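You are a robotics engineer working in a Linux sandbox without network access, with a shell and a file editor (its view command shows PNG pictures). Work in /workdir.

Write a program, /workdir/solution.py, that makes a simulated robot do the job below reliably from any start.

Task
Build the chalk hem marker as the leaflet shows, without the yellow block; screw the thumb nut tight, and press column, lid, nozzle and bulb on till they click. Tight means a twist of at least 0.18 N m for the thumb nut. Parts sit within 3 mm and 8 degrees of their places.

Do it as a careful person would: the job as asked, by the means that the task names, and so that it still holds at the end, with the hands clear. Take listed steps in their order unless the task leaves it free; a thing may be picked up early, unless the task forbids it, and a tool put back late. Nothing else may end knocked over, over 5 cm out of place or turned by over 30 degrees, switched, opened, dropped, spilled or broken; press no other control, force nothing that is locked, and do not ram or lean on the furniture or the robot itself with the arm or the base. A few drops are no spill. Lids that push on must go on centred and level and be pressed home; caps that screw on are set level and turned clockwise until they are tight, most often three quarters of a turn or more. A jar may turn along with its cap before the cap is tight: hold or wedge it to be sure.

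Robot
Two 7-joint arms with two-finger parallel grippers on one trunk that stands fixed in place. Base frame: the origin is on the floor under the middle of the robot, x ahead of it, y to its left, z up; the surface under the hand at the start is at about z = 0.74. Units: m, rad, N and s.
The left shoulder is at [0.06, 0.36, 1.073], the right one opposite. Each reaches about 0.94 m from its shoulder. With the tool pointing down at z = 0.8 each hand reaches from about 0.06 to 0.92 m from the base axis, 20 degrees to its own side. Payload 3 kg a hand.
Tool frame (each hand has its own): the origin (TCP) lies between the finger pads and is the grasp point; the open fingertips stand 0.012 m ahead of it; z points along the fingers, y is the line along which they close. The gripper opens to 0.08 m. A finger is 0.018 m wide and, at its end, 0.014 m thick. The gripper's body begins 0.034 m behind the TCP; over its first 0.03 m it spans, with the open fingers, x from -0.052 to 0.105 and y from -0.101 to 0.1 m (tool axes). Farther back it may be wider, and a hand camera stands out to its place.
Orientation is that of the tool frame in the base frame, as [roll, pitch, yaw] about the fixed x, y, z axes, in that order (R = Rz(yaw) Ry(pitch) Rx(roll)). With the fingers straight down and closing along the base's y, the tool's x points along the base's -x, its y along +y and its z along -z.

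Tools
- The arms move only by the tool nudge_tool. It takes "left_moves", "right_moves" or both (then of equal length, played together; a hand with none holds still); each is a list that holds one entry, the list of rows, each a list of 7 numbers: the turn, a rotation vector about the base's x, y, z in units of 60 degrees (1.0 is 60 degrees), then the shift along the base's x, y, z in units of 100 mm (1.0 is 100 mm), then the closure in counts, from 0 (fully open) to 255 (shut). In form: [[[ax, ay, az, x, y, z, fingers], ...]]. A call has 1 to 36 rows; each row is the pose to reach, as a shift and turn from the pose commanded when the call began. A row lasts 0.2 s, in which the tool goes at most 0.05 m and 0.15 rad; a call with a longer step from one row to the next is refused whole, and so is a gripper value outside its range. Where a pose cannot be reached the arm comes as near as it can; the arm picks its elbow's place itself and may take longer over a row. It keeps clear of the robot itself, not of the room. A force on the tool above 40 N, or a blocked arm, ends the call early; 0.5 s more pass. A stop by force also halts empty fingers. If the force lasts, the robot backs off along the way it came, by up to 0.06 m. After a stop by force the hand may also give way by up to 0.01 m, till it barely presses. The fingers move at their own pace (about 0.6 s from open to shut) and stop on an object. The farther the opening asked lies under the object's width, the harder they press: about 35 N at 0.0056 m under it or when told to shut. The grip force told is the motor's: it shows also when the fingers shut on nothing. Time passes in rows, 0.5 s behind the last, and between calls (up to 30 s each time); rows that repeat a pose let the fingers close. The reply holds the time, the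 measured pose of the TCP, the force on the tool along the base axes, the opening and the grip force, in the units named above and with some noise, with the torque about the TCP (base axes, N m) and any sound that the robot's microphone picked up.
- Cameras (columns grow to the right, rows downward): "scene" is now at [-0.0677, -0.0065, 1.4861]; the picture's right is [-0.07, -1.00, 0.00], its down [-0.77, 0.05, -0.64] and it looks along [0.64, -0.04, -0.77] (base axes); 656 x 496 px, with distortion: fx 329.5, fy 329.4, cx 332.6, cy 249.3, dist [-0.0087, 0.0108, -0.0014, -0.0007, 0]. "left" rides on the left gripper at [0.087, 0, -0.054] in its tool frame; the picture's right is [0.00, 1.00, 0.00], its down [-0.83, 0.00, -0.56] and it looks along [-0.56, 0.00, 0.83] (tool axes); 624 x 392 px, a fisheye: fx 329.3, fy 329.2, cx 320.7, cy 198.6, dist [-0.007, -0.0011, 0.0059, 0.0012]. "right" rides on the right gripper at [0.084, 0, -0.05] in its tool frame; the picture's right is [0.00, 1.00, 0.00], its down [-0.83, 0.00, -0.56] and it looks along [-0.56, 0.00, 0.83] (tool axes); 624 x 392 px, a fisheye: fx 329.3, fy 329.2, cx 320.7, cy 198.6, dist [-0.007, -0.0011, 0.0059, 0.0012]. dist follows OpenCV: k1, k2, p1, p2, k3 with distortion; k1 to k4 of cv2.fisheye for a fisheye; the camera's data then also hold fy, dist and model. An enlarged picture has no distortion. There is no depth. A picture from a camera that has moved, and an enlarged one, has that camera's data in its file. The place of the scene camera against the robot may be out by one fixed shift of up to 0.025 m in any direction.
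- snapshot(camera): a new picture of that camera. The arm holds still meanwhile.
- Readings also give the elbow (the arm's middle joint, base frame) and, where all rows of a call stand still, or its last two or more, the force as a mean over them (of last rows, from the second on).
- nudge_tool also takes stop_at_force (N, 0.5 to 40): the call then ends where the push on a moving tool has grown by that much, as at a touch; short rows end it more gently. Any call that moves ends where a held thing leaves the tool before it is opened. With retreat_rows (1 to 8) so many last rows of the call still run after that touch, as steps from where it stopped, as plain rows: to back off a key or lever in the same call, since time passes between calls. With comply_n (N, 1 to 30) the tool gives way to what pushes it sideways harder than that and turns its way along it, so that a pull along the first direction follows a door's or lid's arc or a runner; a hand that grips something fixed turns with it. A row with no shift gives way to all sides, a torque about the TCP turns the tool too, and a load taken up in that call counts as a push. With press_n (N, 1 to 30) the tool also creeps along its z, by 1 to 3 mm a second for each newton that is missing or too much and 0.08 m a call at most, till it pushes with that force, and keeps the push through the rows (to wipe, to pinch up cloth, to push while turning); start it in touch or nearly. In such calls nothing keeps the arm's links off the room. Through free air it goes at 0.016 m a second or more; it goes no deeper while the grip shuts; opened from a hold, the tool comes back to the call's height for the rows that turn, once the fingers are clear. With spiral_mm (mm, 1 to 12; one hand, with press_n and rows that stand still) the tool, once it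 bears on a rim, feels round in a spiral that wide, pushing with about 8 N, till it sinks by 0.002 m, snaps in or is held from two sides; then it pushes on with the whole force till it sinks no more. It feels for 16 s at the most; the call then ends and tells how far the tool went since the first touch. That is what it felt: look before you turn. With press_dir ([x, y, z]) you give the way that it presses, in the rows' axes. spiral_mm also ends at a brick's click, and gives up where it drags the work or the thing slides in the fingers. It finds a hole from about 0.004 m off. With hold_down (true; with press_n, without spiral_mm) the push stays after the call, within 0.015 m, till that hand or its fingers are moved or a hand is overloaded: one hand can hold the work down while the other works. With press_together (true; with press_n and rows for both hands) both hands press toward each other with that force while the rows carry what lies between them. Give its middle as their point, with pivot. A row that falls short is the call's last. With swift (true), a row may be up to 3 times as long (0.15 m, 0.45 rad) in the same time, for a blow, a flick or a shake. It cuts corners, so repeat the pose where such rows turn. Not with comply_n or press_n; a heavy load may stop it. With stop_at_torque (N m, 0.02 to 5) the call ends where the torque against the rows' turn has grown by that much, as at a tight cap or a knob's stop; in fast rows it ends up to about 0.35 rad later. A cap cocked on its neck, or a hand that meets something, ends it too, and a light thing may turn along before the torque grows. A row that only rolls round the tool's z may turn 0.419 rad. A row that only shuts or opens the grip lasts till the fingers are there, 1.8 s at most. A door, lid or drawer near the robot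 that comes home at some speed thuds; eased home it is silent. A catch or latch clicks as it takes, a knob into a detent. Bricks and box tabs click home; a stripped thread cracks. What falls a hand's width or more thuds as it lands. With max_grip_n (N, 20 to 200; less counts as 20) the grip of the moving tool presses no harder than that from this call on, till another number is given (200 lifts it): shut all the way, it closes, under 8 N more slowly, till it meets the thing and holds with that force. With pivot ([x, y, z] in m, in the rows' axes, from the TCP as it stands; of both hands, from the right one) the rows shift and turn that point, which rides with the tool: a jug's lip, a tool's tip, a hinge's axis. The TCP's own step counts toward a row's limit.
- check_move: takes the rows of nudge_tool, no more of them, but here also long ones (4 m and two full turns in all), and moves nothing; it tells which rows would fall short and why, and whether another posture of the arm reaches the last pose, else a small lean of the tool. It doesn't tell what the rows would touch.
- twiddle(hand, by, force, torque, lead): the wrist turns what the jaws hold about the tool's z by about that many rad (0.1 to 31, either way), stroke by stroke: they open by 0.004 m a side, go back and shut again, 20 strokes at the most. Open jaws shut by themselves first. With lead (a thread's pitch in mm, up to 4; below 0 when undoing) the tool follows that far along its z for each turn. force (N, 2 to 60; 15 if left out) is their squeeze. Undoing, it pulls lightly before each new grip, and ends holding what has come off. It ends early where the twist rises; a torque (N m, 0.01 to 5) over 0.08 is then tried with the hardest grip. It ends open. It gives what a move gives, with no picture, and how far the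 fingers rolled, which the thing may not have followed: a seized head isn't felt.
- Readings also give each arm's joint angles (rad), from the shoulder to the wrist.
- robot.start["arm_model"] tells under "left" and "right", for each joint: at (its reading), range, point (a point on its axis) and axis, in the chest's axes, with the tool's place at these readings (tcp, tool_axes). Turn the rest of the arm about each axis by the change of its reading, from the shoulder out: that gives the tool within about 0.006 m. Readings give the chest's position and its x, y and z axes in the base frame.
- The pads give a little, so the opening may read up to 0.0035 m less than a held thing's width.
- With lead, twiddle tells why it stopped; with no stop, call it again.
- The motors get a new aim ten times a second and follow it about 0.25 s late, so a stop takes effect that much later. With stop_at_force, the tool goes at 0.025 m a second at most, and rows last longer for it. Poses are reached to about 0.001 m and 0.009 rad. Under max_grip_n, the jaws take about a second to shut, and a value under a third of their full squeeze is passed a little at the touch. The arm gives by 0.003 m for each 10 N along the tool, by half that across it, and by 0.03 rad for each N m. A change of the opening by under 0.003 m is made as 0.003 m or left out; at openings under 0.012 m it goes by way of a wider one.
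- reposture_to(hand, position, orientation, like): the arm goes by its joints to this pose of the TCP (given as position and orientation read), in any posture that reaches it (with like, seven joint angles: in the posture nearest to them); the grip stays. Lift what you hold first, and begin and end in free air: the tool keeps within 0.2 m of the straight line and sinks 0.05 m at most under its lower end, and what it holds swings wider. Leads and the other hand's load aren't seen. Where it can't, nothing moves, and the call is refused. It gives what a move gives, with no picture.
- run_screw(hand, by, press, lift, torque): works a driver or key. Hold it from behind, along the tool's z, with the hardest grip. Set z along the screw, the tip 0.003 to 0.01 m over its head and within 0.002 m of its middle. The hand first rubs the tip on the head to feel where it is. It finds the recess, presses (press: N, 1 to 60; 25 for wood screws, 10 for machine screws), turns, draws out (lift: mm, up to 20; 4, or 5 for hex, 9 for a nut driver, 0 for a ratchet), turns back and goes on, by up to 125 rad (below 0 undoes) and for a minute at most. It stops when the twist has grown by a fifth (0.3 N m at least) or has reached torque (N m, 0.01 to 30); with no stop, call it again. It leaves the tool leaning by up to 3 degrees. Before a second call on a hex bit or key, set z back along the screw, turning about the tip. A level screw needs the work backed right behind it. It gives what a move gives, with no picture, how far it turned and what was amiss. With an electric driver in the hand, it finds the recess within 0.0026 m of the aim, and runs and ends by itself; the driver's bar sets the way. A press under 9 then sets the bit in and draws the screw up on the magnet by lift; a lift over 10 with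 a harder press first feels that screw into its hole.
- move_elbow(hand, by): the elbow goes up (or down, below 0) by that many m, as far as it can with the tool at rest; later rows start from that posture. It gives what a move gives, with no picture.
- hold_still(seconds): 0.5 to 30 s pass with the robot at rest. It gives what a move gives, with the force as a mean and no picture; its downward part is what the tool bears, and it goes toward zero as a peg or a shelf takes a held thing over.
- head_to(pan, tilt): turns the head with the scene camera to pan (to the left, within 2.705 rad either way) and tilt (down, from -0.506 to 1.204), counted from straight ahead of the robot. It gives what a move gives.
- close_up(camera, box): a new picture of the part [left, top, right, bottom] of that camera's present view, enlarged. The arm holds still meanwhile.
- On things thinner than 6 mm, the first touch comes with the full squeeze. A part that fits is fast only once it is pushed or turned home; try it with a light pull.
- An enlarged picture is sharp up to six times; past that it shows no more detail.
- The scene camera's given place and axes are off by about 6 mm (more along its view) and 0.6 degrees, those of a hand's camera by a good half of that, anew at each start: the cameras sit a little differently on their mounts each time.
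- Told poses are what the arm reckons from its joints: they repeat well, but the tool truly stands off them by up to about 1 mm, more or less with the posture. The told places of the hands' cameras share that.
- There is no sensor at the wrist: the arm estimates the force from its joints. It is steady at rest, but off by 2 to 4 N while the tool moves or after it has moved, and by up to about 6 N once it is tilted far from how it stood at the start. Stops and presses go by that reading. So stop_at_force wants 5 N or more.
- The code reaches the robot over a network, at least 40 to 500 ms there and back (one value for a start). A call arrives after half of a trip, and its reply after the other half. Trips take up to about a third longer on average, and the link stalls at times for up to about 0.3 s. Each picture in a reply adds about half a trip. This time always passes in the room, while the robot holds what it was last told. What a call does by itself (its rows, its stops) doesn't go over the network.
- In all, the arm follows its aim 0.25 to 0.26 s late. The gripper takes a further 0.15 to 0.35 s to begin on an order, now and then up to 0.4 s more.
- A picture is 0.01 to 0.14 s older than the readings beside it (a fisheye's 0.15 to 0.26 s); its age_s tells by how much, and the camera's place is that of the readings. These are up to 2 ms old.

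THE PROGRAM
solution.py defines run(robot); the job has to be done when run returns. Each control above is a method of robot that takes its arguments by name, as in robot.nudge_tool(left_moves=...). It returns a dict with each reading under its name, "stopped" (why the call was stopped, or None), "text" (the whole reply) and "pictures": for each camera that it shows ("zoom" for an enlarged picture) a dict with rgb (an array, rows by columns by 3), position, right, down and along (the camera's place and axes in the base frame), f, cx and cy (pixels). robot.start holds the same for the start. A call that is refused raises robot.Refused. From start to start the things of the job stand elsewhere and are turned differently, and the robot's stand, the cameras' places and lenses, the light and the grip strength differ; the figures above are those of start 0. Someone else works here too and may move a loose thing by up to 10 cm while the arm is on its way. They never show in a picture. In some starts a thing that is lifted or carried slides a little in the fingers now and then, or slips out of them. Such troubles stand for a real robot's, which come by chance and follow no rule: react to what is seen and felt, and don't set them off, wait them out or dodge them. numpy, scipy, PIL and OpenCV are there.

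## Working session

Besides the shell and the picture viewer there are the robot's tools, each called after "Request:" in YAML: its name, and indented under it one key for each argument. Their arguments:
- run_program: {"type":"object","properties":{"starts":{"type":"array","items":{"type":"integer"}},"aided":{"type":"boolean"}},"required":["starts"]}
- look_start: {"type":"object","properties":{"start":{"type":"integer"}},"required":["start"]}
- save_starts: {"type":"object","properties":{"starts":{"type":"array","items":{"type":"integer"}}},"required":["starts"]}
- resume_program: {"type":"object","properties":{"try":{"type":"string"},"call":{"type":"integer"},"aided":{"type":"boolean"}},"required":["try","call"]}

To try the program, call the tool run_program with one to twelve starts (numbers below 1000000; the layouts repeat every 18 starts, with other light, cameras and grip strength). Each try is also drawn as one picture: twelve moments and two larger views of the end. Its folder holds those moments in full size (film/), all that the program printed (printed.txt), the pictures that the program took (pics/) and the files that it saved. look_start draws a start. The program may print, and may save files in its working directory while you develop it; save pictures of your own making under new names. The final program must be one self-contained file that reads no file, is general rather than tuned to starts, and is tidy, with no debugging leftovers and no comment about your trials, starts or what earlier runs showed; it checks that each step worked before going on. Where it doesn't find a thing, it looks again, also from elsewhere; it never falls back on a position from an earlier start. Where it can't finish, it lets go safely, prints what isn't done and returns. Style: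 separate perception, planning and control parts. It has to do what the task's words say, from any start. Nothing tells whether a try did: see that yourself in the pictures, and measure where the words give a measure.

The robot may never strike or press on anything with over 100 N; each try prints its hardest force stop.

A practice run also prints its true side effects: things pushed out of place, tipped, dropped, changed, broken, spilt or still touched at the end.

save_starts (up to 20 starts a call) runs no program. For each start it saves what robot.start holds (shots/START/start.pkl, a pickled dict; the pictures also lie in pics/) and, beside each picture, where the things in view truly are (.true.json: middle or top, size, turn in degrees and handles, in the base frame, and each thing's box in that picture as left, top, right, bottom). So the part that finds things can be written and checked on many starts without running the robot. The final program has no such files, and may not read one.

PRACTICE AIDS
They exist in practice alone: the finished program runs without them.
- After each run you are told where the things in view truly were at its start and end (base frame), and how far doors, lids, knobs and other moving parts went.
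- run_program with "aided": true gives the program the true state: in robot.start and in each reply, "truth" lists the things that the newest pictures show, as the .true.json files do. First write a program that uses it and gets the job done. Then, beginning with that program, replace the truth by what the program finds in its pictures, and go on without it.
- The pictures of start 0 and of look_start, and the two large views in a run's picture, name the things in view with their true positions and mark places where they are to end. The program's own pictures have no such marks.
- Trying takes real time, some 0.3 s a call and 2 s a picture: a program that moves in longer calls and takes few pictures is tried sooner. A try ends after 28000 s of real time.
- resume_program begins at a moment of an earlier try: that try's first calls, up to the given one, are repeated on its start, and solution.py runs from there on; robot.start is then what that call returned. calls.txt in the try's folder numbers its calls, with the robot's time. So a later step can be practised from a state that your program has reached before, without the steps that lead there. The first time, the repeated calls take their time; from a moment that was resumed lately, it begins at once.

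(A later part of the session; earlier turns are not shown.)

```bash
cd /workdir && ls runs/ | tail -12; ls runs/016_start12 | head -20; sed -n '/===== bulb/,$p' runs/016_start12/notes.txt | cut -c1-200; echo; sed -n '/===== bulb/,$p' runs/016_start7/notes.txt | cut -c1-200
```

```text
013_start1
013_start12
014_start1
015_start1
016_start0
016_start12
016_start13
016_start16
016_start17
016_start3
016_start7
016_start9
calls.txt
cp_blue.pkl
cp_bulb.pkl
cp_carriage.pkl
cp_column.pkl
cp_jar.pkl
cp_lid.pkl
cp_nozzle.pkl
cp_nut.pkl
cp_pipe.pkl
cp_red.pkl
cp_sieve.pkl
cp_sleeve.pkl
d024_0.jpg
d031_1.jpg
d032_2.jpg
d039_3.jpg
d041_4.jpg
d048_5.jpg
d049_6.jpg
[318] ===== bulb t=718
[322] study bulb [[(0.97, 78), (0.96, 78)], [(0.97, 78), (0.97, 78)]] d-1.0 -0.3 0.1 r0.7 -2.0 0.4
[322] plan bulb right True 1.7 slant 33 45 tcp [ 2.1  0.  45.1]
[324] inspect bulb (0.98, array([ 0. ,  0.1, -0.2]), 77.8)
[327] grasp bulb False 0.0287 29.4 d0.0 -0.6 0.5 r0.1 -0.2 0.0
[330] held bulb 0.31 d6.0 -0.6 7.2 r0.6 15.6 0.1
[330] TROUBLE the bulb does not show between the fingers
[332] held bulb 0.3 d6.0 -0.3 7.3 r-0.4 15.7 0.7
[334] set down True d0.0 -0.5 0.2 r-0.0 -0.0 0.0
[344] refresh 0.93 {'yellow block': (0.96, 2), 'bulb': (0.93, 4)} missing []
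[346] on guide 0.01 d-0.1 0.4 12.1 r0.4 0.0 0.0
[351] study bulb [[(0.96, 78), (0.97, 78)], [(0.97, 79), (0.96, 78)]] d0.9 0.0 -0.6 r-0.9 1.9 -0.5
[351] plan bulb right True 1.5 slant 33 45 tcp [ 2.1  0.  45.1]
[353] inspect bulb (0.99, array([-0.1,  0.3, -0.1]), 78.1)
[356] grasp bulb False 0.0283 29.9 d-0.2 0.1 -0.6 r0.3 -0.0 -0.1
[359] held bulb 0.29 d5.5 0.3 6.8 r-0.9 15.1 0.5
[359] TROUBLE the bulb does not show between the fingers
[361] held bulb 0.29 d5.5 0.8 6.8 r-2.0 15.2 0.9
[363] set down True d-0.3 0.8 0.0 r-0.1 -0.1 0.0
[373] refresh 0.93 {'yellow block': (0.95, 2), 'bulb': (0.93, 4)} missing []
[375] on guide 0.01 d0.8 -0.6 12.0 r-1.0 -1.0 0.0
[380] study bulb [[(0.96, 79), (0.98, 78)], [(0.96, 79), (0.98, 78)]] d0.7 -0.1 -0.5 r-1.1 3.7 -0.8
[380] plan bulb right True 1.7 slant 33 45 tcp [ 2.1  0.  45.1]
[382] inspect bulb (0.99, array([-0. ,  0. , -0.2]), 78.2)
[385] grasp bulb False 0.0284 31.0 d0.2 -0.6 -0.3 r0.3 0.3 -0.1
[388] held bulb 0.3 d5.6 -0.3 6.9 r1.1 15.1 -0.9
[388] TROUBLE the bulb does not show between the fingers
[390] held bulb 0.29 d5.6 0.1 6.9 r0.5 15.2 -1.1
[392] set down True d0.8 -0.9 -0.0 r0.5 0.1 -0.3
[402] refresh 0.93 {'yellow block': (0.95, 2), 'bulb': (0.93, 4)} missing []
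[404] on guide 0.01 d0.2 -0.7 11.9 r-0.7 -0.0 0.0
[409] study bulb [[(0.96, 78), (0.97, 78)], [(0.95, 78), (0.98, 78)]] d0.9 0.3 0.2 r-0.1 5.2 -1.4
[409] plan bulb right True 1.6 slant 33 45 tcp [ 2.1  0.  45.1]
[411] inspect bulb (0.99, array([ 0.2,  0.1, -0.4]), 77.8)
[414] grasp bulb False 0.0278 31.1 d0.1 0.0 -0.6 r-0.2 -0.1 0.1
[417] held bulb 0.29 d5.4 -0.3 6.7 r0.4 15.0 -0.0
[417] TROUBLE the bulb does not show between the fingers
[419] held bulb 0.29 d5.4 0.0 6.7 r-0.3 15.0 0.1
[421] set down True d0.5 -0.1 -0.1 r0.1 0.0 -0.0
[431] refresh 0.93 {'yellow block': (0.95, 2), 'bulb': (0.93, 4)} missing []
[433] on guide 0.01 d0.3 -0.0 11.9 r-0.1 -0.3 -0.0
[438] study bulb [[(0.97, 78), (0.98, 78)], [(0.96, 78), (0.98, 78)]] d1.1 0.4 -0.3 r0.2 1.8 -0.8
[438] plan bulb right True 1.4 slant 33 45 tcp [ 2.1  0.  43.1]
[440] inspect bulb (0.99, array([-0. , -0. , -0.4]), 78.0)
[443] grasp bulb False 0.0278 31.0 d0.0 0.5 -0.1 r-0.0 0.1 0.2
[446] held bulb 0.29 d5.5 -0.5 6.8 r-0.1 15.2 0.7
[446] TROUBLE the bulb does not show between the fingers

[335] ===== bulb t=747
[341] study bulb [[(0.98, 78), (0.94, 79)], [(0.98, 78), (0.93, 78)]] d1.2 0.1 0.2 r0.1 -0.4 0.3
[341] plan bulb left True 2.7 slant 19 60 tcp [ 5.  -3.3 42.6]
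[343] inspect bulb (0.86, array([-0.9, -0.5, -0.3]), 78.0)
[345] grasp bulb True 0.056 0.1 d4.2 -4.6 12.1 r-0.8 -0.7 -0.0
[347] TROUBLE the fingers did not close on the bulb
[355] refresh 0.79 {'yellow block': (0.95, 3), 'bulb': (0.91, 3)} missing []
[358] on guide 0.01 d0.5 0.8 0.4 r-0.0 0.2 -0.0
[362] study bulb [[(0.98, 78), (0.91, 78)], [(0.98, 78), (0.92, 79)]] d1.3 0.3 0.2 r1.1 -0.1 -0.0
[362] plan bulb left True 2.7 slant 19 60 tcp [ 5.   3.3 42.6]
[364] inspect bulb (0.86, array([-0.6, -0. , -0.7]), 78.0)
[366] grasp bulb True 0.056 0.0 d4.3 -3.5 10.6 r-0.9 -0.5 0.2
[368] TROUBLE the fingers did not close on the bulb
[376] refresh 0.8 {'yellow block': (0.95, 3), 'bulb': (0.92, 3)} missing []
[379] on guide 0.01 d0.4 -0.6 8.3 r0.0 -0.5 -0.0
[383] study bulb [[(0.98, 78), (0.92, 79)], [(0.98, 78), (0.92, 78)]] d1.7 0.2 0.3 r0.1 -0.3 0.2
[383] plan bulb left True 2.8 slant 19 60 tcp [-5.   2.5 40.8]
[385] inspect bulb (0.85, array([ 0.8, -0.5,  0.3]), 77.6)
[388] grasp bulb False 0.0258 40.2 d0.8 -0.8 3.4 r-0.3 -0.3 0.1
[391] held bulb 0.92 d1.1 -5.0 1.1 r4.6 -2.0 -6.9
[392] guide carriage 0.43 67 d2.1 -6.5 0.0 r-0.0 -0.0 -0.6
[395] down True d-0.2 -0.3 8.3 r0.1 0.1 0.3 [-1.6, -1.9, 0.1] None
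[396] feel d0.6 3.1 -0.4 r0.3 0.4 0.9 {'stopped': 'stopped in row 3 (left hand): it sank and bears again, or is held from two sides; the commanded pose is now the measured one', 'the left tool went si
[397] press 22 d-0.4 0.2 -1.1 r0.2 -0.2 0.2 [-1.7, -1.6, -0.5] snap
[400] seated bulb 0.94 0.93 336 d0.2 3.9 -1.9 r-0.2 0.1 -0.0
```

```bash
cd /workdir && ls runs/016_start12/d33* runs/016_start12/d32* runs/016_start7/d3[4-9]* ; cat dev/mont.py; python3 dev/mont.py /tmp/m.png 3 520 runs/016_start12/d324* runs/016_start12/d330* runs/016_start12/d332* runs/016_start7/d343* runs/016_start7/d391* runs/016_start7/d392*
```

```text
runs/016_start12/d322_54.jpg
runs/016_start12/d322_55.jpg
runs/016_start12/d324_56.jpg
runs/016_start12/d330_57.jpg
runs/016_start12/d332_58.jpg
runs/016_start7/d341_62.jpg
runs/016_start7/d341_63.jpg
runs/016_start7/d343_64.jpg
runs/016_start7/d355_65.jpg
runs/016_start7/d358_66.jpg
runs/016_start7/d362_67.jpg
runs/016_start7/d362_68.jpg
runs/016_start7/d364_69.jpg
runs/016_start7/d376_70.jpg
runs/016_start7/d379_71.jpg
runs/016_start7/d383_72.jpg
runs/016_start7/d383_73.jpg
runs/016_start7/d385_74.jpg
runs/016_start7/d391_75.jpg
runs/016_start7/d392_76.jpg
import sys
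from PIL import Image, ImageDraw
def mont(files,out,cols,w=None,rot=0,crop=None):
    ims=[Image.open(f).convert('RGB') for f in files]
    if rot: ims=[i.rotate(rot,expand=True) for i in ims]
    if crop: ims=[i.crop(crop) for i in ims]
    if w: ims=[i.resize((w,int(i.height*w/i.width)),Image.LANCZOS) for i in ims]
    W=max(i.width for i in ims);H=max(i.height for i in ims)
    M=Image.new('RGB',(W*cols,H*((len(ims)+cols-1)//cols)))
    for k,(i,f) in enumerate(zip(ims,files)):
        ImageDraw.Draw(i).text((3,3),f.split('/')[-1][:-4],fill=(255,0,255))
        M.paste(i,((k%cols)*W,(k//cols)*H))
    M.save(out)
if __name__=='__main__':
    mont(sys.argv[4:],sys.argv[1],int(sys.argv[2]),int(sys.argv[3]) or None)
```

View /tmp/m.png

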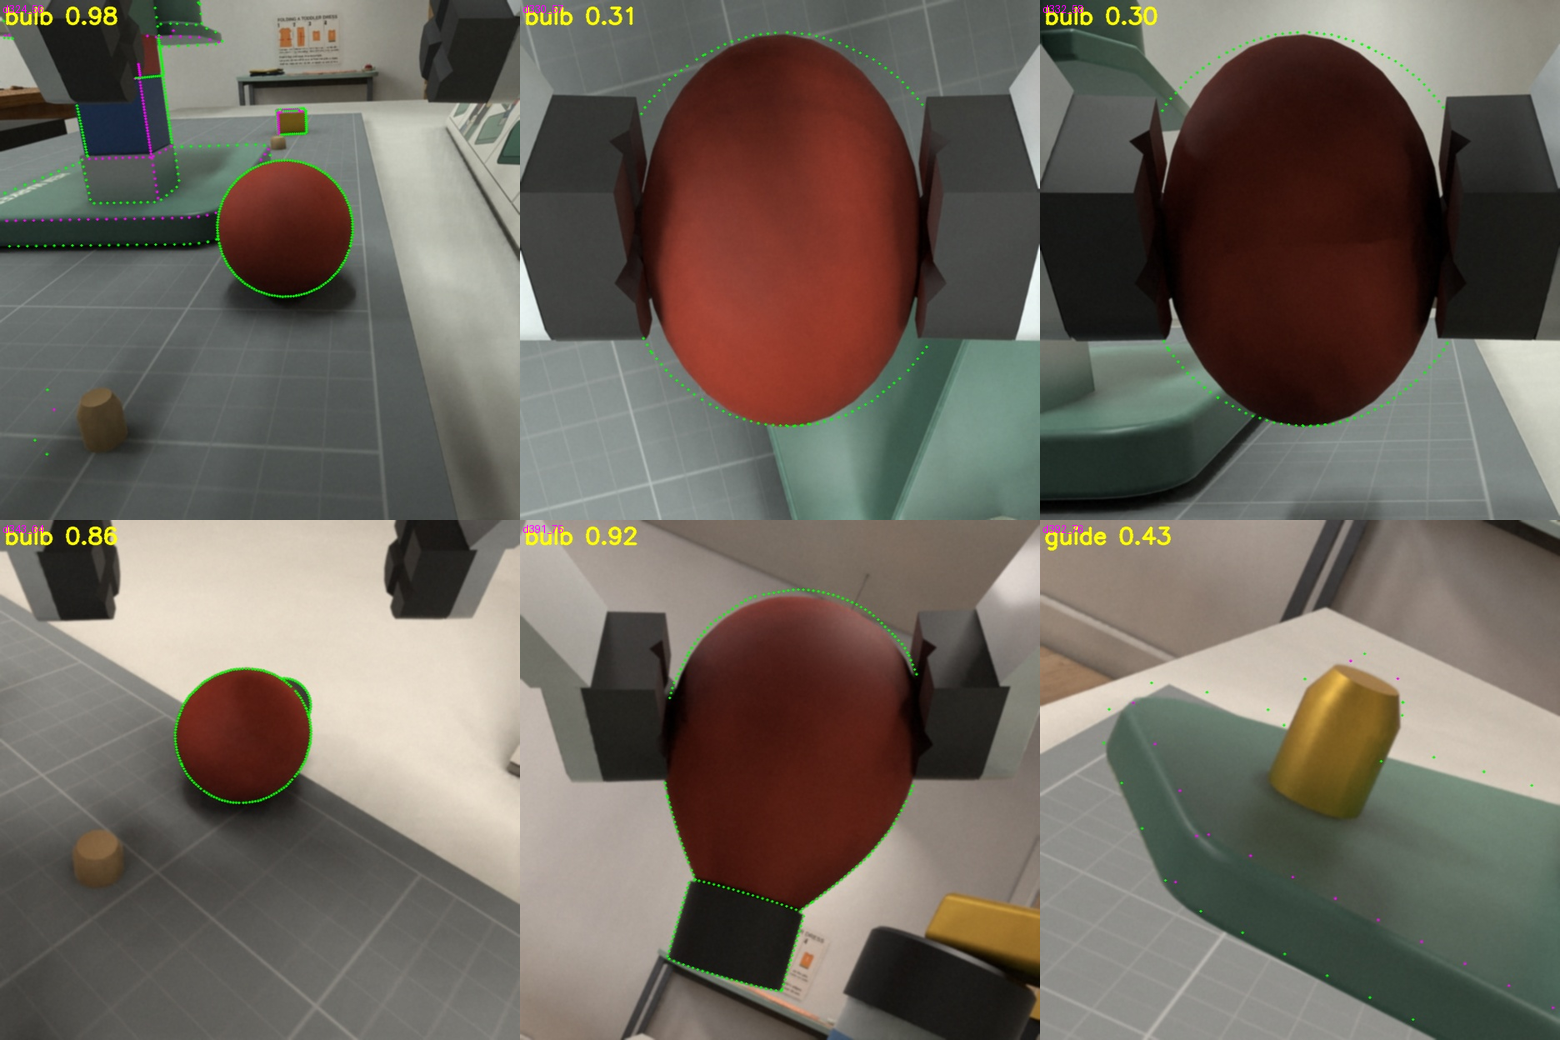

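```bash
cd /workdir && cat src/30_fit.py; grep -n "^def \|^class \|^    def " src/35_find.py src/20_mesh.py; cat dev/lg.py dev/replay.py
```

```text
# =============================================================================
# Perception: pictures and edge fitting
# =============================================================================

def colour_likeness(rgb):
    """How much white-balanced pixels (board grey = 1) look like each of COLOURS, from 0 to 1."""
    hsv = cv2.cvtColor(np.ascontiguousarray(rgb, np.float32), cv2.COLOR_RGB2HSV)
    hue, sat, value = hsv[..., 0], hsv[..., 1], hsv[..., 2]

    def near(middle, width):
        return ramp(np.abs((hue - middle + 180) % 360 - 180), width + 8, width)

    lit = ramp(value, 0.08, 0.18)
    return np.stack([
        np.ones_like(hue),
        near(3, 12) * ramp(sat, 0.35, 0.5) * lit,
        near(215, 18) * ramp(sat, 0.18, 0.32) * lit,
        near(42, 9) * ramp(sat, 0.45, 0.6) * lit,
        near(150, 28) * ramp(sat, 0.1, 0.18) * lit,
        ramp(value, 0.7, 0.45) * np.maximum(ramp(sat, 0.45, 0.3), 1 - lit),
        near(38, 18) * ramp(sat, 0.05, 0.1) * ramp(sat, 0.45, 0.35) * ramp(value, 0.3, 0.5),
        ramp(sat, 0.25, 0.15) * ramp(value, 0.45, 0.8),
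        near(32, 6) * ramp(sat, 0.25, 0.35) * lit,
        ramp(sat, 0.14, 0.07) * ramp(value, 1.35, 1.15) * ramp(value, 0.4, 0.55)], -1)


class View:
    """An enlarged picture with its camera's pose, and the hand that it was taken from."""

    def __init__(self, picture, tool, mount, grey=(128, 128, 128), hand_bodies=()):
        self.f = picture["f"]
        self.centre = np.array([picture["cx"], picture["cy"]])
        self.image = cv2.GaussianBlur(picture["rgb"].astype(np.float32), (0, 0), 0.9)
        self.size = np.array(self.image.shape[1::-1])
        self.tool, self.mount = tool, mount
        self.grey = np.asarray(grey, np.float32)
        self.hand_bodies = list(hand_bodies)

    @property
    def camera(self):
        return self.tool @ self.mount

    def project(self, points):
        local = carry(inverse(self.camera), points)
        return self.f * local[..., :2] / np.maximum(local[..., 2:], 1e-3) + self.centre

    def rays(self, pixels):
        flat = (np.asarray(pixels, float) - self.centre) / self.f
        return np.concatenate([flat, np.ones_like(flat[..., :1])], -1) @ self.camera[:3, :3].T

    def at_height(self, pixels, z):
        rays, eye = self.rays(pixels), self.camera[:3, 3]
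        return eye + rays * (z - eye[2]) / np.minimum(rays[..., 2:], -1e-3)

    def inside(self, pixels, border=3):
        return np.all((pixels >= border) & (pixels < self.size - border), -1)

    def pixel_size(self, point):
        return max(carry(inverse(self.camera), point)[2], 1e-3) / self.f

    def sample(self, pixels):
        pixels = pixels.astype(np.float32)
        return cv2.remap(self.image, pixels[..., 0], pixels[..., 1], cv2.INTER_LINEAR,
                         borderMode=cv2.BORDER_REPLICATE)


def hidden(eye, points, bodies):
    """Which points the (shape, pose) bodies hide from the eye."""
    result = np.zeros(len(points), bool)
    for shape, pose in bodies:
        back = inverse(pose)
        origin = carry(back, eye)
        rays = (points - eye) @ pose[:3, :3]
        centre = shape.middle - origin
        along = np.clip(rays @ centre / np.sum(rays * rays, 1), 0, 1)
        near = np.linalg.norm(rays * along[:, None] - centre, axis=1) < shape.radius
        near = np.flatnonzero(near & ~result)
        if not len(near):
            continue
        corners = shape.triangles - origin
        depth = np.sum(corners[:, 0] * shape.normals, 1)
        front = depth < 0
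        corners, rays = corners[front], rays[near].astype(np.float32)
        hit = rays @ shape.normals[front].T.astype(np.float32) < depth[front]
        for k in range(3):
            hit &= rays @ np.cross(corners[:, k], corners[:, k - 1]).T.astype(np.float32) >= 0
        result[near] = hit.any(1)
    return result


def edge_points(shape, index, share, eye):
    """Where a shape's edges show from an eye in its frame, allowing for their fillets."""
    start, end = shape.edge_ends[index].transpose(1, 0, 2)
    sharp = start + share[:, None] * (end - start)
    first, second = shape.edge_normals[index].transpose(1, 0, 2)
    outward, tangent = unit(first + second), unit(end - start)
    across = unit(np.cross(tangent, eye - sharp))
    across *= np.where(np.sum(across * outward, 1) < 0, -1, 1)[:, None]
    rim = np.sum(first * (eye - sharp), 1) * np.sum(second * (eye - sharp), 1) < 0
    fillet = shape.edge_fillet[index, None]
    axis = sharp - outward * fillet / np.maximum(np.sum(outward * first, 1), 0.3)[:, None]
    return axis + fillet * np.where(rim[:, None], across, outward), sharp + 0.15 * MM * outward, across, rim


@dataclass
class Outline:
    """Points on the visible edges of a shape in one view."""
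    index: np.ndarray       # which edge of the shape
    share: np.ndarray       # how far along that edge
    points: np.ndarray      # in the shape's frame
    pixels: np.ndarray
    normals: np.ndarray     # in the picture; outward on a rim
    rim: np.ndarray         # the surface turns away here
    colours: np.ndarray     # of the faces that meet here
    length: float           # of all that shows, in pixels


def outline(shape, pose, view, others=(), count=260):
    """Samples the edges that a shape shows in a view, where neither it nor others hide them."""
    eye = carry(inverse(pose), view.camera[:3, 3])
    facing = np.einsum("efk,ek->ef", shape.edge_normals, eye - shape.edge_ends[:, 0]) > 0
    shows = np.where(facing.all(1), shape.edge_crease, facing.any(1) & shape.edge_convex)
    ends = view.project(carry(pose, shape.edge_ends))
    lengths = np.minimum(np.linalg.norm(ends[:, 1] - ends[:, 0], axis=1), 2000) * shows
    total = np.cumsum(lengths)
    count = int(np.clip(total[-1] / 2.5, 2, 1.6 * count))
    marks = (np.arange(count) + 0.5) / count * total[-1]
    index = np.minimum(np.searchsorted(total, marks), len(total) - 1)
    share = 1 - (total[index] - marks) / np.maximum(lengths[index], 1e-9)
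    points, lifted, across, rim = edge_points(shape, index, share, eye)
    pixels = view.project(carry(pose, points))
    tangents = unit(ends[index, 1] - ends[index, 0])
    normals = np.c_[tangents[:, 1], -tangents[:, 0]]
    out = view.project(carry(pose, points + 0.1 * MM * across)) - pixels
    normals *= np.where(np.sum(normals * out, 1) < 0, -1, 1)[:, None]
    keep = np.flatnonzero(view.inside(pixels))
    lifted = carry(pose, lifted + 0.3 * MM * unit(eye - lifted))[keep]
    keep = keep[~hidden(view.camera[:3, 3], lifted, [(shape, pose), *others, *view.hand_bodies])]
    return Outline(index[keep], share[keep], points[keep], pixels[keep], normals[keep], rim[keep],
                   shape.edge_colours[index[keep]], total[-1] * len(keep) / count)


def edge_candidates(view, line, reach, keep=4):
    """The picture's best edges within reach pixels across each outline point: offsets and weights."""
    step = max(1.0, reach / 14)
    offsets = np.arange(-int(reach / step) - 3, int(reach / step) + 4) * step
    along = np.c_[-line.normals[:, 1], line.normals[:, 0]]
    across = line.pixels[:, None] + offsets[:, None] * line.normals[:, None]
    profile = np.mean([view.sample(across + k * along[:, None]) for k in (-3, -1.5, 0, 1.5, 3)], 0)
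    slope = np.zeros(profile.shape[:2], np.float32)
    slope[:, 1:-1] = np.linalg.norm(profile[:, 2:] - profile[:, :-2], axis=2) / 2
    before, here, after = slope[:, 2:-4], slope[:, 3:-3], slope[:, 4:-2]
    peak = (here >= before) & (here > after) & view.inside(across[:, 3:-3], 1)
    fine = 0.5 * (before - after) / np.minimum(before - 2 * here + after, -1e-6)
    likeness = np.take_along_axis(colour_likeness(profile / view.grey), line.colours[:, None], 2).max(2)
    inner, outer = likeness[:, :-6], likeness[:, 6:]
    match = np.where(line.rim[:, None], inner * (1 - 0.3 * outer), 0.7 * np.maximum(inner, outer))
    strength = np.maximum(here - 1.0, 0)
    weights = peak * strength / (strength + 3.0) * (0.15 + 0.85 * match)
    best = np.argsort(-weights, 1)[:, :keep]
    places = offsets[3:-3] + np.clip(fine, -1, 1) * step
    return np.take_along_axis(places, best, 1), np.take_along_axis(weights, best, 1)


class Matches:
    """The picture edges near one shape's outline in one view, as terms of a least-squares fit."""

    def __init__(self, shape, pose, view, others, reach):
        self.view, self.reach = view, reach
        self.line = outline(shape, pose, view, others)
        self.count = len(self.line.points)
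        if self.count:
            self.offsets, self.weights = edge_candidates(view, self.line, reach)

    def residuals(self, pose, sigma):
        """Distances in pixels to the likeliest edges, their weights, and the gradient of each distance."""
        line, camera = self.line, self.view.camera
        points = carry(pose, line.points)
        local = carry(inverse(camera), points)
        moved = np.sum((self.view.project(points) - line.pixels) * line.normals, 1)
        errors = self.offsets - moved[:, None]
        weights = self.weights / (1 + (errors / sigma) ** 2) ** 2
        rows, best = np.arange(self.count), weights.argmax(1)
        slant = np.sum(line.normals * local[:, :2], 1) / local[:, 2]
        gradient = (np.c_[line.normals, -slant] * self.view.f / local[:, 2:]) @ camera[:3, :3].T
        return errors[rows, best], weights[rows, best], points, gradient

    def support(self, pose, tolerance):
        """For each outline point, how well a picture edge bears it out (0 to 1)."""
        _, weights, _, _ = self.residuals(pose, 2 * tolerance)
        return ramp(weights, 0.03, 0.3)


@dataclass
class Fit:
    pose: np.ndarray
    support: float = 0.0    # share of the outline that the pictures bear out
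    count: int = 0
    spread: np.ndarray = None   # covariance of shift and turn


def fit_pose(shape, pose, views, slack, others=(), reach=3 * MM, prior=None, axes=None, pivot=None):
    """Moves a shape till its edges lie on those of the pictures.

    slack holds the expected errors of the prior pose: three shifts of the pivot
    and three turns, along the given axes. reach is how far edges are sought.
    """
    prior = pose if prior is None else prior
    pivot = shape.middle if pivot is None else pivot
    scale = np.kron(np.eye(2), np.eye(3) if axes is None else axes.T) / np.asarray(slack)[:, None]
    stiffness = scale.T @ scale
    sizes = [view.pixel_size(carry(pose, pivot)) for view in views]
    floor = 3.0 * min(sizes)
    reaches = [reach]
    while reaches[-1] > floor:
        reaches.append(max(reaches[-1] * 0.45, floor))
    normal = stiffness
    for span in reaches + [floor]:
        sets = [Matches(shape, pose, view, others, max(span / size, 3.0)) for view, size in zip(views, sizes)]
        sets = [m for m in sets if m.count >= 8]
        for narrowing in (0.8, 0.6, 0.45, 0.35):
            middle = carry(pose, pivot)
            drift = np.r_[middle - carry(prior, pivot), turn_vector(pose[:3, :3] @ prior[:3, :3].T)]
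            normal, pull = stiffness.copy(), -stiffness @ drift
            for matches in sets:
                sigma = max(matches.reach * narrowing, 1.2)
                errors, weights, points, gradient = matches.residuals(pose, sigma)
                rows = np.c_[gradient, np.cross(points - middle, gradient)]
                weighted = rows.T * weights / (1.5 * sigma) ** 2
                normal += weighted @ rows
                pull += weighted @ errors
            step = np.linalg.solve(normal, pull)
            pose = shifted(turned(pose, turn(step[3:]), middle), step[:3])
    if not sets:
        return Fit(pose, spread=np.linalg.inv(normal))
    support = np.concatenate([m.support(pose, max(1.0, 0.15 * MM / m.view.pixel_size(middle))) for m in sets])
    return Fit(pose, float(support.mean()), len(support), np.linalg.inv(normal))


src/35_find.py:5:def mosaic(views):
src/35_find.py:24:def without_lines(view, width):
src/35_find.py:31:def find_board(view):
src/35_find.py:59:def board_grey(view, world):
src/35_find.py:67:def find_leaflet(view, world):
src/35_find.py:72:    def best_pose(around, xs, ys, yaws, blur, inked, blank):
src/35_find.py:81:    def lines(off):
src/35_find.py:95:def attitudes(name):
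src/35_find.py:122:class Sighting:
src/35_find.py:129:    def middle(self):
src/35_find.py:133:def rate(name, pose, view, others=()):
src/35_find.py:160:class Finder:
src/35_find.py:166:    def __init__(self, view, world, focus):
src/35_find.py:182:    def _open_ground(self):
src/35_find.py:199:    def seeds(self, name, count):
src/35_find.py:213:    def guesses(self, name, pixel):
src/35_find.py:234:    def grounded(self, name, pose):
src/35_find.py:245:    def on_ray(self, pose, point, pixel):
src/35_find.py:250:    def slid(self, name, pose, slide):
src/35_find.py:271:    def sighting(self, name, pixel):
src/35_find.py:290:    def fitted(self, name, pose):
src/35_find.py:295:    def again(self, name, pose):
src/35_find.py:299:    def search(self, names):
src/35_find.py:316:def find_parts(view, world, names, focus):
src/35_find.py:329:def locate(name, view, world):
src/35_find.py:339:def fit_freely(name, pose, view, world):
src/35_find.py:347:def anchored(pose, known, point, view, direction=Z):
src/35_find.py:359:def settled(name, pose):
src/35_find.py:367:def lying_flat(name, pose, world):
src/35_find.py:375:def fit_held(name, hold, view, others):
src/35_find.py:394:def fit_built(name, pose, spot, view, others):
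src/35_find.py:405:def fit_on_guide(step, seat, view, others):
src/35_find.py:414:def calibrate_mount(views):
src/35_find.py:423:def overlap(first, second):
src/35_find.py:429:def usual(name, pose):
src/35_find.py:436:def poise(name, poses, world):
src/35_find.py:448:def fit_resting(name, pose, views, world):
src/20_mesh.py:8:def disc(radius, sides=32):
src/20_mesh.py:13:def oblong(half_x, half_y=None, corner=0.0):
src/20_mesh.py:23:def loft(sections, colour, at=(0, 0), fillet=0.0, hollow=False):
src/20_mesh.py:40:def lathe(profile, colour, outline=disc, **options):
src/20_mesh.py:45:def prism(outline, bottom, top, colour, **options):
src/20_mesh.py:49:class Shape:
src/20_mesh.py:52:    def __init__(self, *solids, spacing=2.5 * MM):
src/20_mesh.py:78:    def _keep_edges(self, edges):
src/20_mesh.py:91:    def _spread_points(self, areas, colours, spacing):
from logs import *
s,log=pickle.load(open(glob.glob('/workdir/runs/%s/log.pkl'%sys.argv[1])[0],'rb'))
a,b=(int(x) for x in sys.argv[2:4]) if len(sys.argv)>2 else (0,9999)
for i,(n,k,r) in enumerate(log,1):
    if not a<=i<=b or n=='close_up': continue
    if isinstance(r,str): print(i,n,'REFUSED',r); continue
    h=k.get('hand') or ('left' if 'left_moves' in k else 'right')
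    ex={x:v for x,v in r.items() if not x.startswith(('left_','right_','chest','head','pictures','text','clock','truth','stopped in','right joints','left joints')) and v is not None}
    print(i,n[:5],h[0],len(k.get(h+'_moves',[[]])[0]),{x:v for x,v in k.items() if 'moves' not in x and x!='hand'} or '','t%.1f'%r['clock'],r[h+'_position'],'F',r[h+'_wrist_force'],'M',r[h+'_ft_torque'],'gap',r[h+'_finger_gap'],r[h+'_finger_force'],np.round(r[h+'_joint angles'],1) if len(sys.argv)>4 else '',ex or '')
"""replay(run, upto=None, current=True) -> (module, exception): runs a try's solution (or the current one) on its logged replies."""
from logs import *
import types,traceback,os
class Done(BaseException): pass
class Robot:
    class Refused(Exception): pass
    def __init__(s,run,upto=None):
        s.start,s.log,Z=read(run); s.i=0; s.upto=upto or len(s.log)
    def __getattr__(s,name):
        def f(**k):
            if s.i>=s.upto: raise Done()
            n,kk,r=s.log[s.i]; s.i+=1
            if n!=name: print('diverged at',s.i,n,name); raise Done()
            if isinstance(r,str): raise s.Refused(r)
            return r
        return f
def replay(run,upto=None,current=False,hook=None):
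    path='/workdir/solution.py' if current else '/workdir/runs/%s/solution.py'%run
    src=open(path).read().split('# ---- development only ----')[0]
    m=types.ModuleType('sol'); sys.modules['sol']=m; exec(compile(src,path,'exec'),m.__dict__)
    r=Robot(run,upto); m.REC=r
    for k in 'NOTE DRAW DELTA EXTRA SOUND'.split(): setattr(m,k,lambda *a:None)
    if hook: hook(m)
    try: m.Job(r).build() if hasattr(m,'Job') else m.run(r)
    except BaseException as e:
        fr={}; tb=e.__traceback__
        while tb: fr[tb.tb_frame.f_code.co_name]=tb.tb_frame.f_locals; tb=tb.tb_next
        if not isinstance(e,Done): print('EXC',repr(e))
        return m,fr
    return m,None
```

```bash
cd /workdir && sed -n '/^def rate/,/^class Finder/p' src/35_find.py; sed -n '/^def anchored/,$p' src/35_find.py; sed -n '/^class Shape/,/^def /p' src/20_mesh.py
```

```text
def rate(name, pose, view, others=()):
    """How well a picture bears out a part at a pose, from 0 to 1: by its edges, and by its colours."""
    shape = SHAPES[name]
    size = view.pixel_size(carry(pose, shape.middle))
    matches = Matches(shape, pose, view, others, max(3.0, 0.6 * MM / size))
    eye = view.camera[:3, 3]
    pick = np.flatnonzero((np.sum(shape.point_normals * unit(carry(inverse(pose), eye) - shape.points), 1) > 0.2)
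                          & (shape.point_colours > 0))
    pick = pick[::len(pick) // 150 + 1]
    points = carry(pose, shape.points[pick] + 0.3 * MM * shape.point_normals[pick])
    pixels = view.project(points)
    seen = view.inside(pixels) & ~hidden(eye, points, [(shape, pose), *others, *view.hand_bodies])
    if matches.count < 15 or seen.sum() < 0.15 * len(pick):
        return 0.0
    likeness = colour_likeness(view.sample(pixels[seen][None]) / view.grey)[0]
    fill = likeness[np.arange(seen.sum()), shape.point_colours[pick[seen]]].mean()
    line = matches.line
    beside = line.pixels + line.normals * max(2.5, 1.5 * MM / size)
    beside_points = eye + view.rays(beside) * size * view.f * 1.5
    free = line.rim & ~hidden(eye, beside_points, [(shape, pose), *others, *view.hand_bodies])
    spill = 0.0
    if free.any():
        likeness = colour_likeness(view.sample(beside[free][None]) / view.grey)[0]
        spill = likeness[:, COLOURS.index(MAIN_COLOUR[name])].mean() * (MAIN_COLOUR[name] != "cream")
    return float(matches.support(pose, max(1.0, 0.2 * MM / size)).mean() * np.sqrt(fill) * (1 - spill))


class Finder:
def anchored(pose, known, point, view, direction=Z):
    """A fitted pose, moved along the line of sight to one of its points till it agrees with a known one in a direction.

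    A picture tells depth only by size, and that far less well than the place across it.
    """
    ray = unit(carry(pose, point) - view.camera[:3, 3])
    direction = ray if direction is None else direction
    miss, slope = direction @ (carry(known, point) - carry(pose, point)), direction @ ray
    step = ray * miss * slope / (slope ** 2 + 0.1)
    return shifted(pose, step + direction * (miss - direction @ step))


def settled(name, pose):
    """The pose tipped into the nearest attitude in which the part can rest on a level top."""
    ups = np.array([rotation[2] for rotation in attitudes(name)]) @ spins(SYMMETRY[name])[:, :3, :3]
    ups = np.concatenate([ups, ups * (1, 1, -1)] if name in TWO_WAY_UP else [ups]).reshape(-1, 3)
    up = ups[(ups @ pose[2, :3]).argmax()]
    return turned(pose, swing(pose[:3, :3] @ up, Z), carry(pose, SHAPES[name].middle))


def lying_flat(name, pose, world):
    """The pose in which a part lies flat on the board or on the table, if it is close to this one; else None."""
    shape = SHAPES[name]
    rest = world.rested(shape, settled(name, pose))
    close = angle_between(rest[:3, 2], pose[:3, 2]) < 4 * DEG and abs((rest - pose)[2, 3]) < 3.5 * MM
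    return rest if close and poise(name, [rest], world)[0] > 0.95 else None


def fit_held(name, hold, view, others):
    """Fits a part between the fingers, where it may have slid or swung. Gives a Fit in the tool's frame."""
    shape, tool = SHAPES[name], view.tool
    wobble = 5 * DEG if name == "bulb" else 1.5 * DEG
    slack = [2 * MM, 0.7 * MM, 1.5 * MM, wobble, 5 * DEG, wobble]
    slips = [np.eye(4)] + [frame((x * MM, 0, z * MM), turn(swung * DEG * Y))
                           for x, z, swung in itertools.product((0, -5, 5), (0, 5), (0, -14, 14))][1:]
    best = Fit(tool @ hold)
    for slip in slips:
        fit = fit_pose(shape, tool @ slip @ hold, [view], slack, others, 3 * MM, axes=tool[:3, :3],
                       pivot=carry(inverse(hold), PAD_MIDDLE * Z))
        best = max(best, fit, key=lambda entry: entry.support)
        if best.support > SURE:
            break
    steady = anchored(best.pose, tool @ hold, np.zeros(3), view, None)
    slid = np.linalg.norm((steady - best.pose)[:3, 3]) > 2 * MM
    return replace(best, pose=inverse(tool) @ (best.pose if slid else steady))


def fit_built(name, pose, spot, view, others):
    """Fits a part of the marker, which keeps its height but may have been pushed; it is exact at the given spot."""
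    point = carry(inverse(pose), spot)
    spin = 0.01 * DEG if SYMMETRY[name] == ROUND else 2 * DEG
    slack = [2 * MM, 2 * MM, 0.5 * MM, 0.4 * DEG, 0.4 * DEG, spin]
    fit = max((fit_pose(SHAPES[name], pose, [view], slack, others, reach, pivot=point) for reach in (2 * MM, 5 * MM)),
              key=lambda fit: fit.support)
    found = anchored(fit.pose, pose, point, view)
    return replace(fit, pose=turned(found, swing(found[:3, 2], Z), carry(found, point)))


def fit_on_guide(step, seat, view, others):
    """The best Sighting of a part at any height along its guide."""
    slack = [2 * MM, 2 * MM, 2 * MM, 3 * DEG, 3 * DEG, 0.01 * DEG if step.symmetry == ROUND else 3 * DEG]
    poses = [fit_pose(SHAPES[step.name], shifted(seat, height * MM * Z), [view], slack, others, 3 * MM).pose
             for height in np.arange(0, step.entry + 3, 4)]
    score, pose = max(((rate(step.name, pose, view, others), pose) for pose in poses), key=lambda entry: entry[0])
    return Sighting(step.name, pose, score, score)


def calibrate_mount(views):
    """Where a hand's camera truly sits, from views of the open pads in the tool's frame. Gives a Fit of the mount."""
    told = views[0].mount
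    fits = [fit_pose(OPEN_PADS, frame(depth * MM * told[:3, 2]), views, [0.006] * 6, reach=5 * MM,
                     prior=np.eye(4), pivot=told[:3, 3]) for depth in (-12, -6, 0, 6, 12)]
    best = max(fits, key=lambda fit: fit.support)
    return Fit(inverse(best.pose) @ told, best.support)


def overlap(first, second):
    """Whether two Sightings claim the same room."""
    a, b = (carry(s.pose, SHAPES[s.name].points[::3]) for s in (first, second))
    return max(np.mean(cKDTree(p).query(q)[0] < 4 * MM) for p, q in ((a, b), (b, a))) > 0.25


def usual(name, pose):
    """A little less than 1 for a pose in which such a part is seldom found."""
    if name in ("nozzle", "bulb"):
        return 1.0 if abs(pose[2, 2]) < 0.5 or pose[2, 2] > 0.97 else 0.85
    return 1.0 if pose[2, 2] > 0.75 else 0.85


def poise(name, poses, world):
    """How well a part would rest at each pose, from 0.4 to 1: on the ground, and with its weight held."""
    shape, poses = SHAPES[name], np.array(poses)
    points = shape.probes @ poses[:, :3, :3].transpose(0, 2, 1)
    distances = world.over_ground(points + poses[:, None, :3, 3])
    gaps = distances.min(1)
    touching = distances < np.maximum(gaps, 0)[:, None] + 1.5 * MM
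    arms = (points - (poses[:, :3, :3] @ shape.points.mean(0))[:, None])[..., :2] @ disc(1, 8).T
    overhang = -np.where(touching[..., None], arms, -1).max(1).min(1)
    return (1 - 0.4 * ramp(np.abs(gaps), 1 * MM, 6 * MM)) * (1 - 0.3 * ramp(overhang, 1.5 * MM, 6 * MM))


def fit_resting(name, pose, views, world):
    """Fits a loose part near a pose; away from the board's edge it keeps close to that pose's lean."""
    shape = SHAPES[name]
    at_edge = abs(world.off_board(carry(pose, shape.middle))) < shape.radius
    tip = 8 * DEG if at_edge else 2 * DEG
    slack = [5 * MM, 5 * MM, 1.5 * MM if at_edge else 0.8 * MM, tip, tip, 12 * DEG]
    return fit_pose(shape, pose, views, slack, world.screens([name]), 2 * MM + 0.06 * shape.radius).pose


class Shape:
    """A union of lofts, as triangles, as edges that a camera can see, and as surface points."""

    def __init__(self, *solids, spacing=2.5 * MM):
        triangles, colours, edges = [], [], []
        for rings, band_colours, fillet in solids:
            a, b = rings[:-1], np.roll(rings[:-1], -1, 1)
            d, c = rings[1:], np.roll(rings[1:], -1, 1)
            normal = unit(np.cross(c - a, d - b))
            colour = np.repeat(np.array(band_colours)[:, None], rings.shape[1], 1)
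            for corners in ((a, b, c), (a, c, d)):
                triangles.append(np.stack(corners, 2).reshape(-1, 3, 3))
                colours.append(colour.ravel())
            for end, axis in ((b, 0), (d, 1)):
                pair = normal, np.roll(normal, 1, axis)
                tints = colour, np.roll(colour, 1, axis)
                convex = np.sum(((a + b + c + d) / 4 - a) * pair[1], -1) < 1e-9
                edges.append(np.dstack([a, end, *pair, *tints, convex, fillet * convex]).reshape(-1, 16))
        triangles, colours, edges = map(np.concatenate, (triangles, colours, edges))
        area = np.cross(triangles[:, 1] - triangles[:, 0], triangles[:, 2] - triangles[:, 0]) / 2
        real = np.linalg.norm(area, axis=1) > 1e-12
        self.triangles, self.normals = triangles[real], unit(area[real])
        self._keep_edges(edges)
        self._spread_points(np.linalg.norm(area[real], axis=1), colours[real], spacing)
        self.corners = np.unique(self.triangles.reshape(-1, 3).round(7), axis=0)
        self.probes = np.r_[self.corners, self.points[::len(self.points) // 300 + 1]]
        self.middle = (self.corners.min(0) + self.corners.max(0)) / 2
        self.radius = np.linalg.norm(self.corners - self.middle, axis=1).max()

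    def _keep_edges(self, edges):
        bend = np.sum(edges[:, 6:9] * edges[:, 9:12], 1)
        painted = edges[:, 12] != edges[:, 13]
        long = np.linalg.norm(edges[:, :3] - edges[:, 3:6], axis=1) > 1e-6
        keep = long & (painted | (bend < 0.9999))
        edges = edges[keep]
        self.edge_ends = edges[:, :6].reshape(-1, 2, 3)
        self.edge_normals = edges[:, 6:12].reshape(-1, 2, 3)
        self.edge_colours = edges[:, 12:14].astype(int)
        self.edge_convex = edges[:, 14] > 0
        self.edge_fillet = edges[:, 15]
        self.edge_crease = (painted | (bend < np.cos(35 * DEG)))[keep]

    def _spread_points(self, areas, colours, spacing):
        count = int(areas.sum() / spacing ** 2) + 1
        steps = np.arange(count)
        face = np.searchsorted(np.cumsum(areas), (steps + 0.5) / count * areas.sum())
        share = (steps[:, None] * [0.7548776662, 0.5698402910] + 0.5) % 1
        share = np.where(share.sum(1, keepdims=True) > 1, 1 - share, share)
        a, b, c = self.triangles[face].transpose(1, 0, 2)
        self.points = a + share[:, :1] * (b - a) + share[:, 1:] * (c - a)
        self.point_normals, self.point_colours = self.normals[face], colours[face]
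```

```bash
cd /workdir && cat dev/logs.py; grep -h "guide\|seated" runs/016_start{12,7,0,17}/notes.txt | grep -v "on guide" | awk '{$1="";print}' | cut -c1-110 | sort -s -k1,2 | grep -v "guide base\|guide column" | head -120
```

```text
from tools import *
from scipy.spatial.transform import Rotation as _R
def read(run):
    """-> start, log, zooms (list of dict(cam,pic,last,call))"""
    run=run if run.startswith('/') else '/workdir/runs/'+run
    s,log=pickle.load(open(run+'/log.pkl','rb'))
    files=sorted(glob.glob(run+'/pics/*_zoom.png')); Z=[]; last=s
    for i,(n,k,r) in enumerate(log):
        if isinstance(r,str): continue
        if 'left_position' in r: last=r
        if n=='close_up':
            p=r['pictures']['zoom']
            if len(Z)<len(files): p['rgb']=cv2.imread(files[len(Z)])[...,::-1].copy()
            Z.append(dict(cam=k['camera'],pic=p,last=last,call=i,box=k['box']))
    return s,log,Z
def toolpose(r,h):
    T=np.eye(4); T[:3,3]=r[h+'_position']; T[:3,:3]=_R.from_euler('xyz',r[h+'_orientation']).as_matrix(); return T
def truth_of(n):
    t={}
    for f in sorted(glob.glob('/workdir/shots/%d/pics/*.true.json'%(n%18))):
        d=json.load(open(f)); d=d if isinstance(d,list) else d.get('things',d)
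        for o in d: t[o['name']]=o
    return t
 guide carriage 0.57 190 d-2.0 0.1 0.0 r0.0 0.0 -2.1
 guide carriage 0.64 115 d-0.2 0.9 0.0 r0.0 -0.0 0.1
 guide carriage 0.56 193 d-0.1 -1.2 0.0 r0.0 0.0 -0.2
 guide carriage 0.69 111 d0.1 1.3 0.0 r0.0 -0.0 0.5
 guide carriage 0.43 67 d2.1 -6.5 0.0 r-0.0 -0.0 -0.6
 guide carriage 0.62 183 d-1.5 -1.1 0.0 r0.0 0.0 -3.0
 guide carriage 0.67 138 d-0.5 -0.5 0.0 r0.0 0.0 0.0
 guide carriage 0.58 190 d-0.7 -0.5 0.0 r0.0 -0.0 -0.7
 guide carriage 0.59 127 d0.2 0.0 0.0 r0.0 -0.0 0.2
 guide jar 0.89 221 d-0.1 0.8 0.0 r-0.0 0.0 0.0
 guide jar 0.91 291 d0.2 -1.1 -0.0 r0.0 -0.0 0.0
 guide jar 0.84 254 d1.1 0.8 0.0 r-0.0 0.0 0.0
 guide jar 0.86 329 d-0.5 -1.5 0.0 r0.0 0.0 0.0
 guide jar 0.83 269 d0.4 0.1 0.0 r-0.0 0.0 0.0
 guide jar 0.89 323 d-0.3 0.8 0.0 r-0.0 0.0 -0.0
 guide jar 0.79 299 d0.2 -0.7 -0.0 r0.0 0.0 -0.0
 guide jar 0.84 312 d-0.2 -0.3 -0.0 r-0.0 -0.0 0.0
 guide lid 0.86 305 d0.5 -0.7 -0.0 r-0.0 0.0 0.0
 guide lid 0.9 360 d-0.6 -0.1 0.0 r0.0 0.0 0.0
 guide lid 0.84 362 d0.9 0.2 0.0 r0.0 -0.0 0.0
 guide lid 0.9 356 d-0.5 -0.4 0.0 r-0.0 -0.0 0.0
 guide nozzle 0.73 330 d-0.6 0.9 0.0 r0.0 -0.0 0.2
 guide nozzle 0.37 322 d1.1 0.4 0.0 r-0.0 -0.0 -0.6
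 guide nozzle 0.73 326 d-0.8 0.5 0.0 r0.0 -0.0 0.7
 guide nozzle 0.59 249 d0.8 0.6 -0.0 r-0.0 -0.0 0.1
 seated blue block 0.97 0.96 233 d0.2 1.4 1.0 r0.5 -0.1 -0.1
 seated blue block 0.97 0.98 181 d0.5 1.1 -1.9 r0.7 -0.6 -0.0
 seated blue block 0.96 0.97 236 d-0.0 0.7 0.1 r0.7 -0.2 2.2
 seated blue block 0.96 0.94 176 d0.8 -0.1 -0.6 r0.4 0.2 -0.6
 seated bulb 0.94 0.93 336 d0.2 3.9 -1.9 r-0.2 0.1 -0.0
 seated carriage 0.82 0.66 307 d0.4 -1.3 1.2 r-2.0 -0.2 -0.1
 seated carriage 0.8 0.35 337 d0.8 1.0 -0.6 r1.2 -1.3 -0.5
 seated carriage 0.63 0.34 348 d0.3 0.6 -1.3 r1.3 -0.6 1.0
 seated carriage 0.8 0.78 346 d0.0 -0.0 0.2 r-0.1 -0.0 -0.0
 seated carriage 0.76 0.65 321 d0.1 0.9 -0.2 r0.6 -2.3 -0.1
 seated column 0.91 0.91 392 d0.3 0.9 1.7 r0.1 0.0 -0.0
 seated column 0.91 0.92 386 d0.5 0.1 -0.8 r0.1 0.0 -0.1
 seated column 0.9 0.9 392 d0.2 1.0 1.4 r0.1 0.0 0.3
 seated column 0.93 0.93 386 d0.7 -0.1 -0.8 r0.1 0.1 -0.1
 seated jar 0.84 0.81 345 d0.9 1.9 1.6 r0.2 0.1 -0.0
 seated jar 0.86 0.82 348 d0.4 0.7 -0.5 r0.1 0.1 0.0
 seated jar 0.87 0.84 321 d0.4 -0.0 0.4 r-0.1 0.0 -0.0
 seated jar 0.88 0.85 332 d0.8 -0.1 -0.3 r0.1 0.2 0.0
 seated lid 0.75 0.67 359 d-2.0 -0.4 1.3 r-0.1 -0.0 0.0
 seated lid 0.92 0.89 350 d0.8 0.3 -0.6 r0.1 -0.0 0.0
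 seated lid 0.85 0.73 356 d-1.1 0.0 0.2 r-0.0 -0.2 -0.0
 seated lid 0.86 0.84 350 d-0.4 1.0 -0.7 r0.2 0.1 -0.0
 seated nozzle 0.77 0.8 360 d-0.4 -0.4 1.3 r-0.1 0.1 -0.2
 seated nozzle 0.7 0.74 361 d-0.8 0.2 0.5 r-2.9 1.2 -0.8
 seated nozzle 0.8 0.83 360 d-0.5 -0.3 1.1 r-1.7 -0.3 -0.8
 seated nozzle 0.71 0.76 360 d-0.9 0.6 -0.3 r-2.0 1.2 -0.2
 seated nut 0.58 0.71 384 d-1.1 -0.7 1.3 r1.0 -0.8 -0.0
 seated nut 0.86 0.8 334 d1.8 -0.5 -1.8 r0.0 -0.0 0.0
 seated nut 0.9 0.86 381 d-0.4 -0.6 0.8 r0.1 0.1 -0.0
 seated nut 0.63 0.76 354 d-0.4 -0.1 -1.6 r-0.1 0.9 0.0
 seated pipe 0.93 0.81 294 d0.5 0.1 0.8 r-0.9 -0.4 -0.1
 seated pipe 0.97 0.93 287 d0.4 0.2 -0.6 r-0.5 0.4 0.2
 seated pipe 0.99 0.93 292 d1.0 0.2 0.2 r-0.8 0.2 0.4
 seated pipe 0.99 0.95 275 d0.3 0.5 -0.9 r-0.7 0.4 0.0
 seated red block 0.93 0.9 256 d0.6 1.3 0.3 r0.3 -0.2 0.0
 seated red block 0.98 0.98 177 d1.7 1.2 -2.0 r0.8 -0.7 0.0
 seated red block 0.95 0.96 235 d0.1 0.5 0.7 r1.3 0.2 0.2
 seated red block 0.98 0.96 171 d1.3 0.5 -1.3 r0.2 -0.6 0.3
 seated sieve 0.89 0.87 216 d0.4 -0.9 1.0 r-0.2 0.1 -0.0
 seated sieve 0.79 0.75 245 d-1.4 -0.3 -0.7 r0.3 -0.2 -0.0
 seated sieve 0.82 0.81 274 d0.1 0.2 0.1 r-0.4 0.0 0.0
 seated sieve 0.43 0.53 250 d-0.2 0.1 -0.1 r0.4 1.0 0.0
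 seated sleeve 0.92 0.92 320 d0.3 1.9 1.8 r0.4 -0.4 -0.0
 seated sleeve 0.85 0.87 277 d0.2 0.1 -0.4 r-0.4 0.4 0.0
 seated sleeve 0.88 0.88 322 d-0.3 1.7 1.8 r0.7 -0.5 0.2
 seated sleeve 0.85 0.87 277 d0.4 0.1 -0.9 r-0.1 0.7 -0.1
```

```bash
cd /workdir && f=$(for s in 12 7 0; do grep "guide carriage\|seated carriage" runs/016_start$s/notes.txt | sed 's/\].*//;s/\[//' | while read n; do ls runs/016_start$s/d$(printf %03d $n)_*.jpg | tail -1; done; done); echo $f; python3 dev/mont.py /tmp/m.png 4 480 $f
```

```text
runs/016_start12/d090_15.jpg runs/016_start12/d220_30.jpg runs/016_start12/d290_46.jpg runs/016_start7/d099_19.jpg runs/016_start7/d227_34.jpg runs/016_start7/d307_54.jpg runs/016_start7/d392_76.jpg runs/016_start0/d095_19.jpg runs/016_start0/d106_22.jpg runs/016_start0/d213_35.jpg runs/016_start0/d294_55.jpg
```

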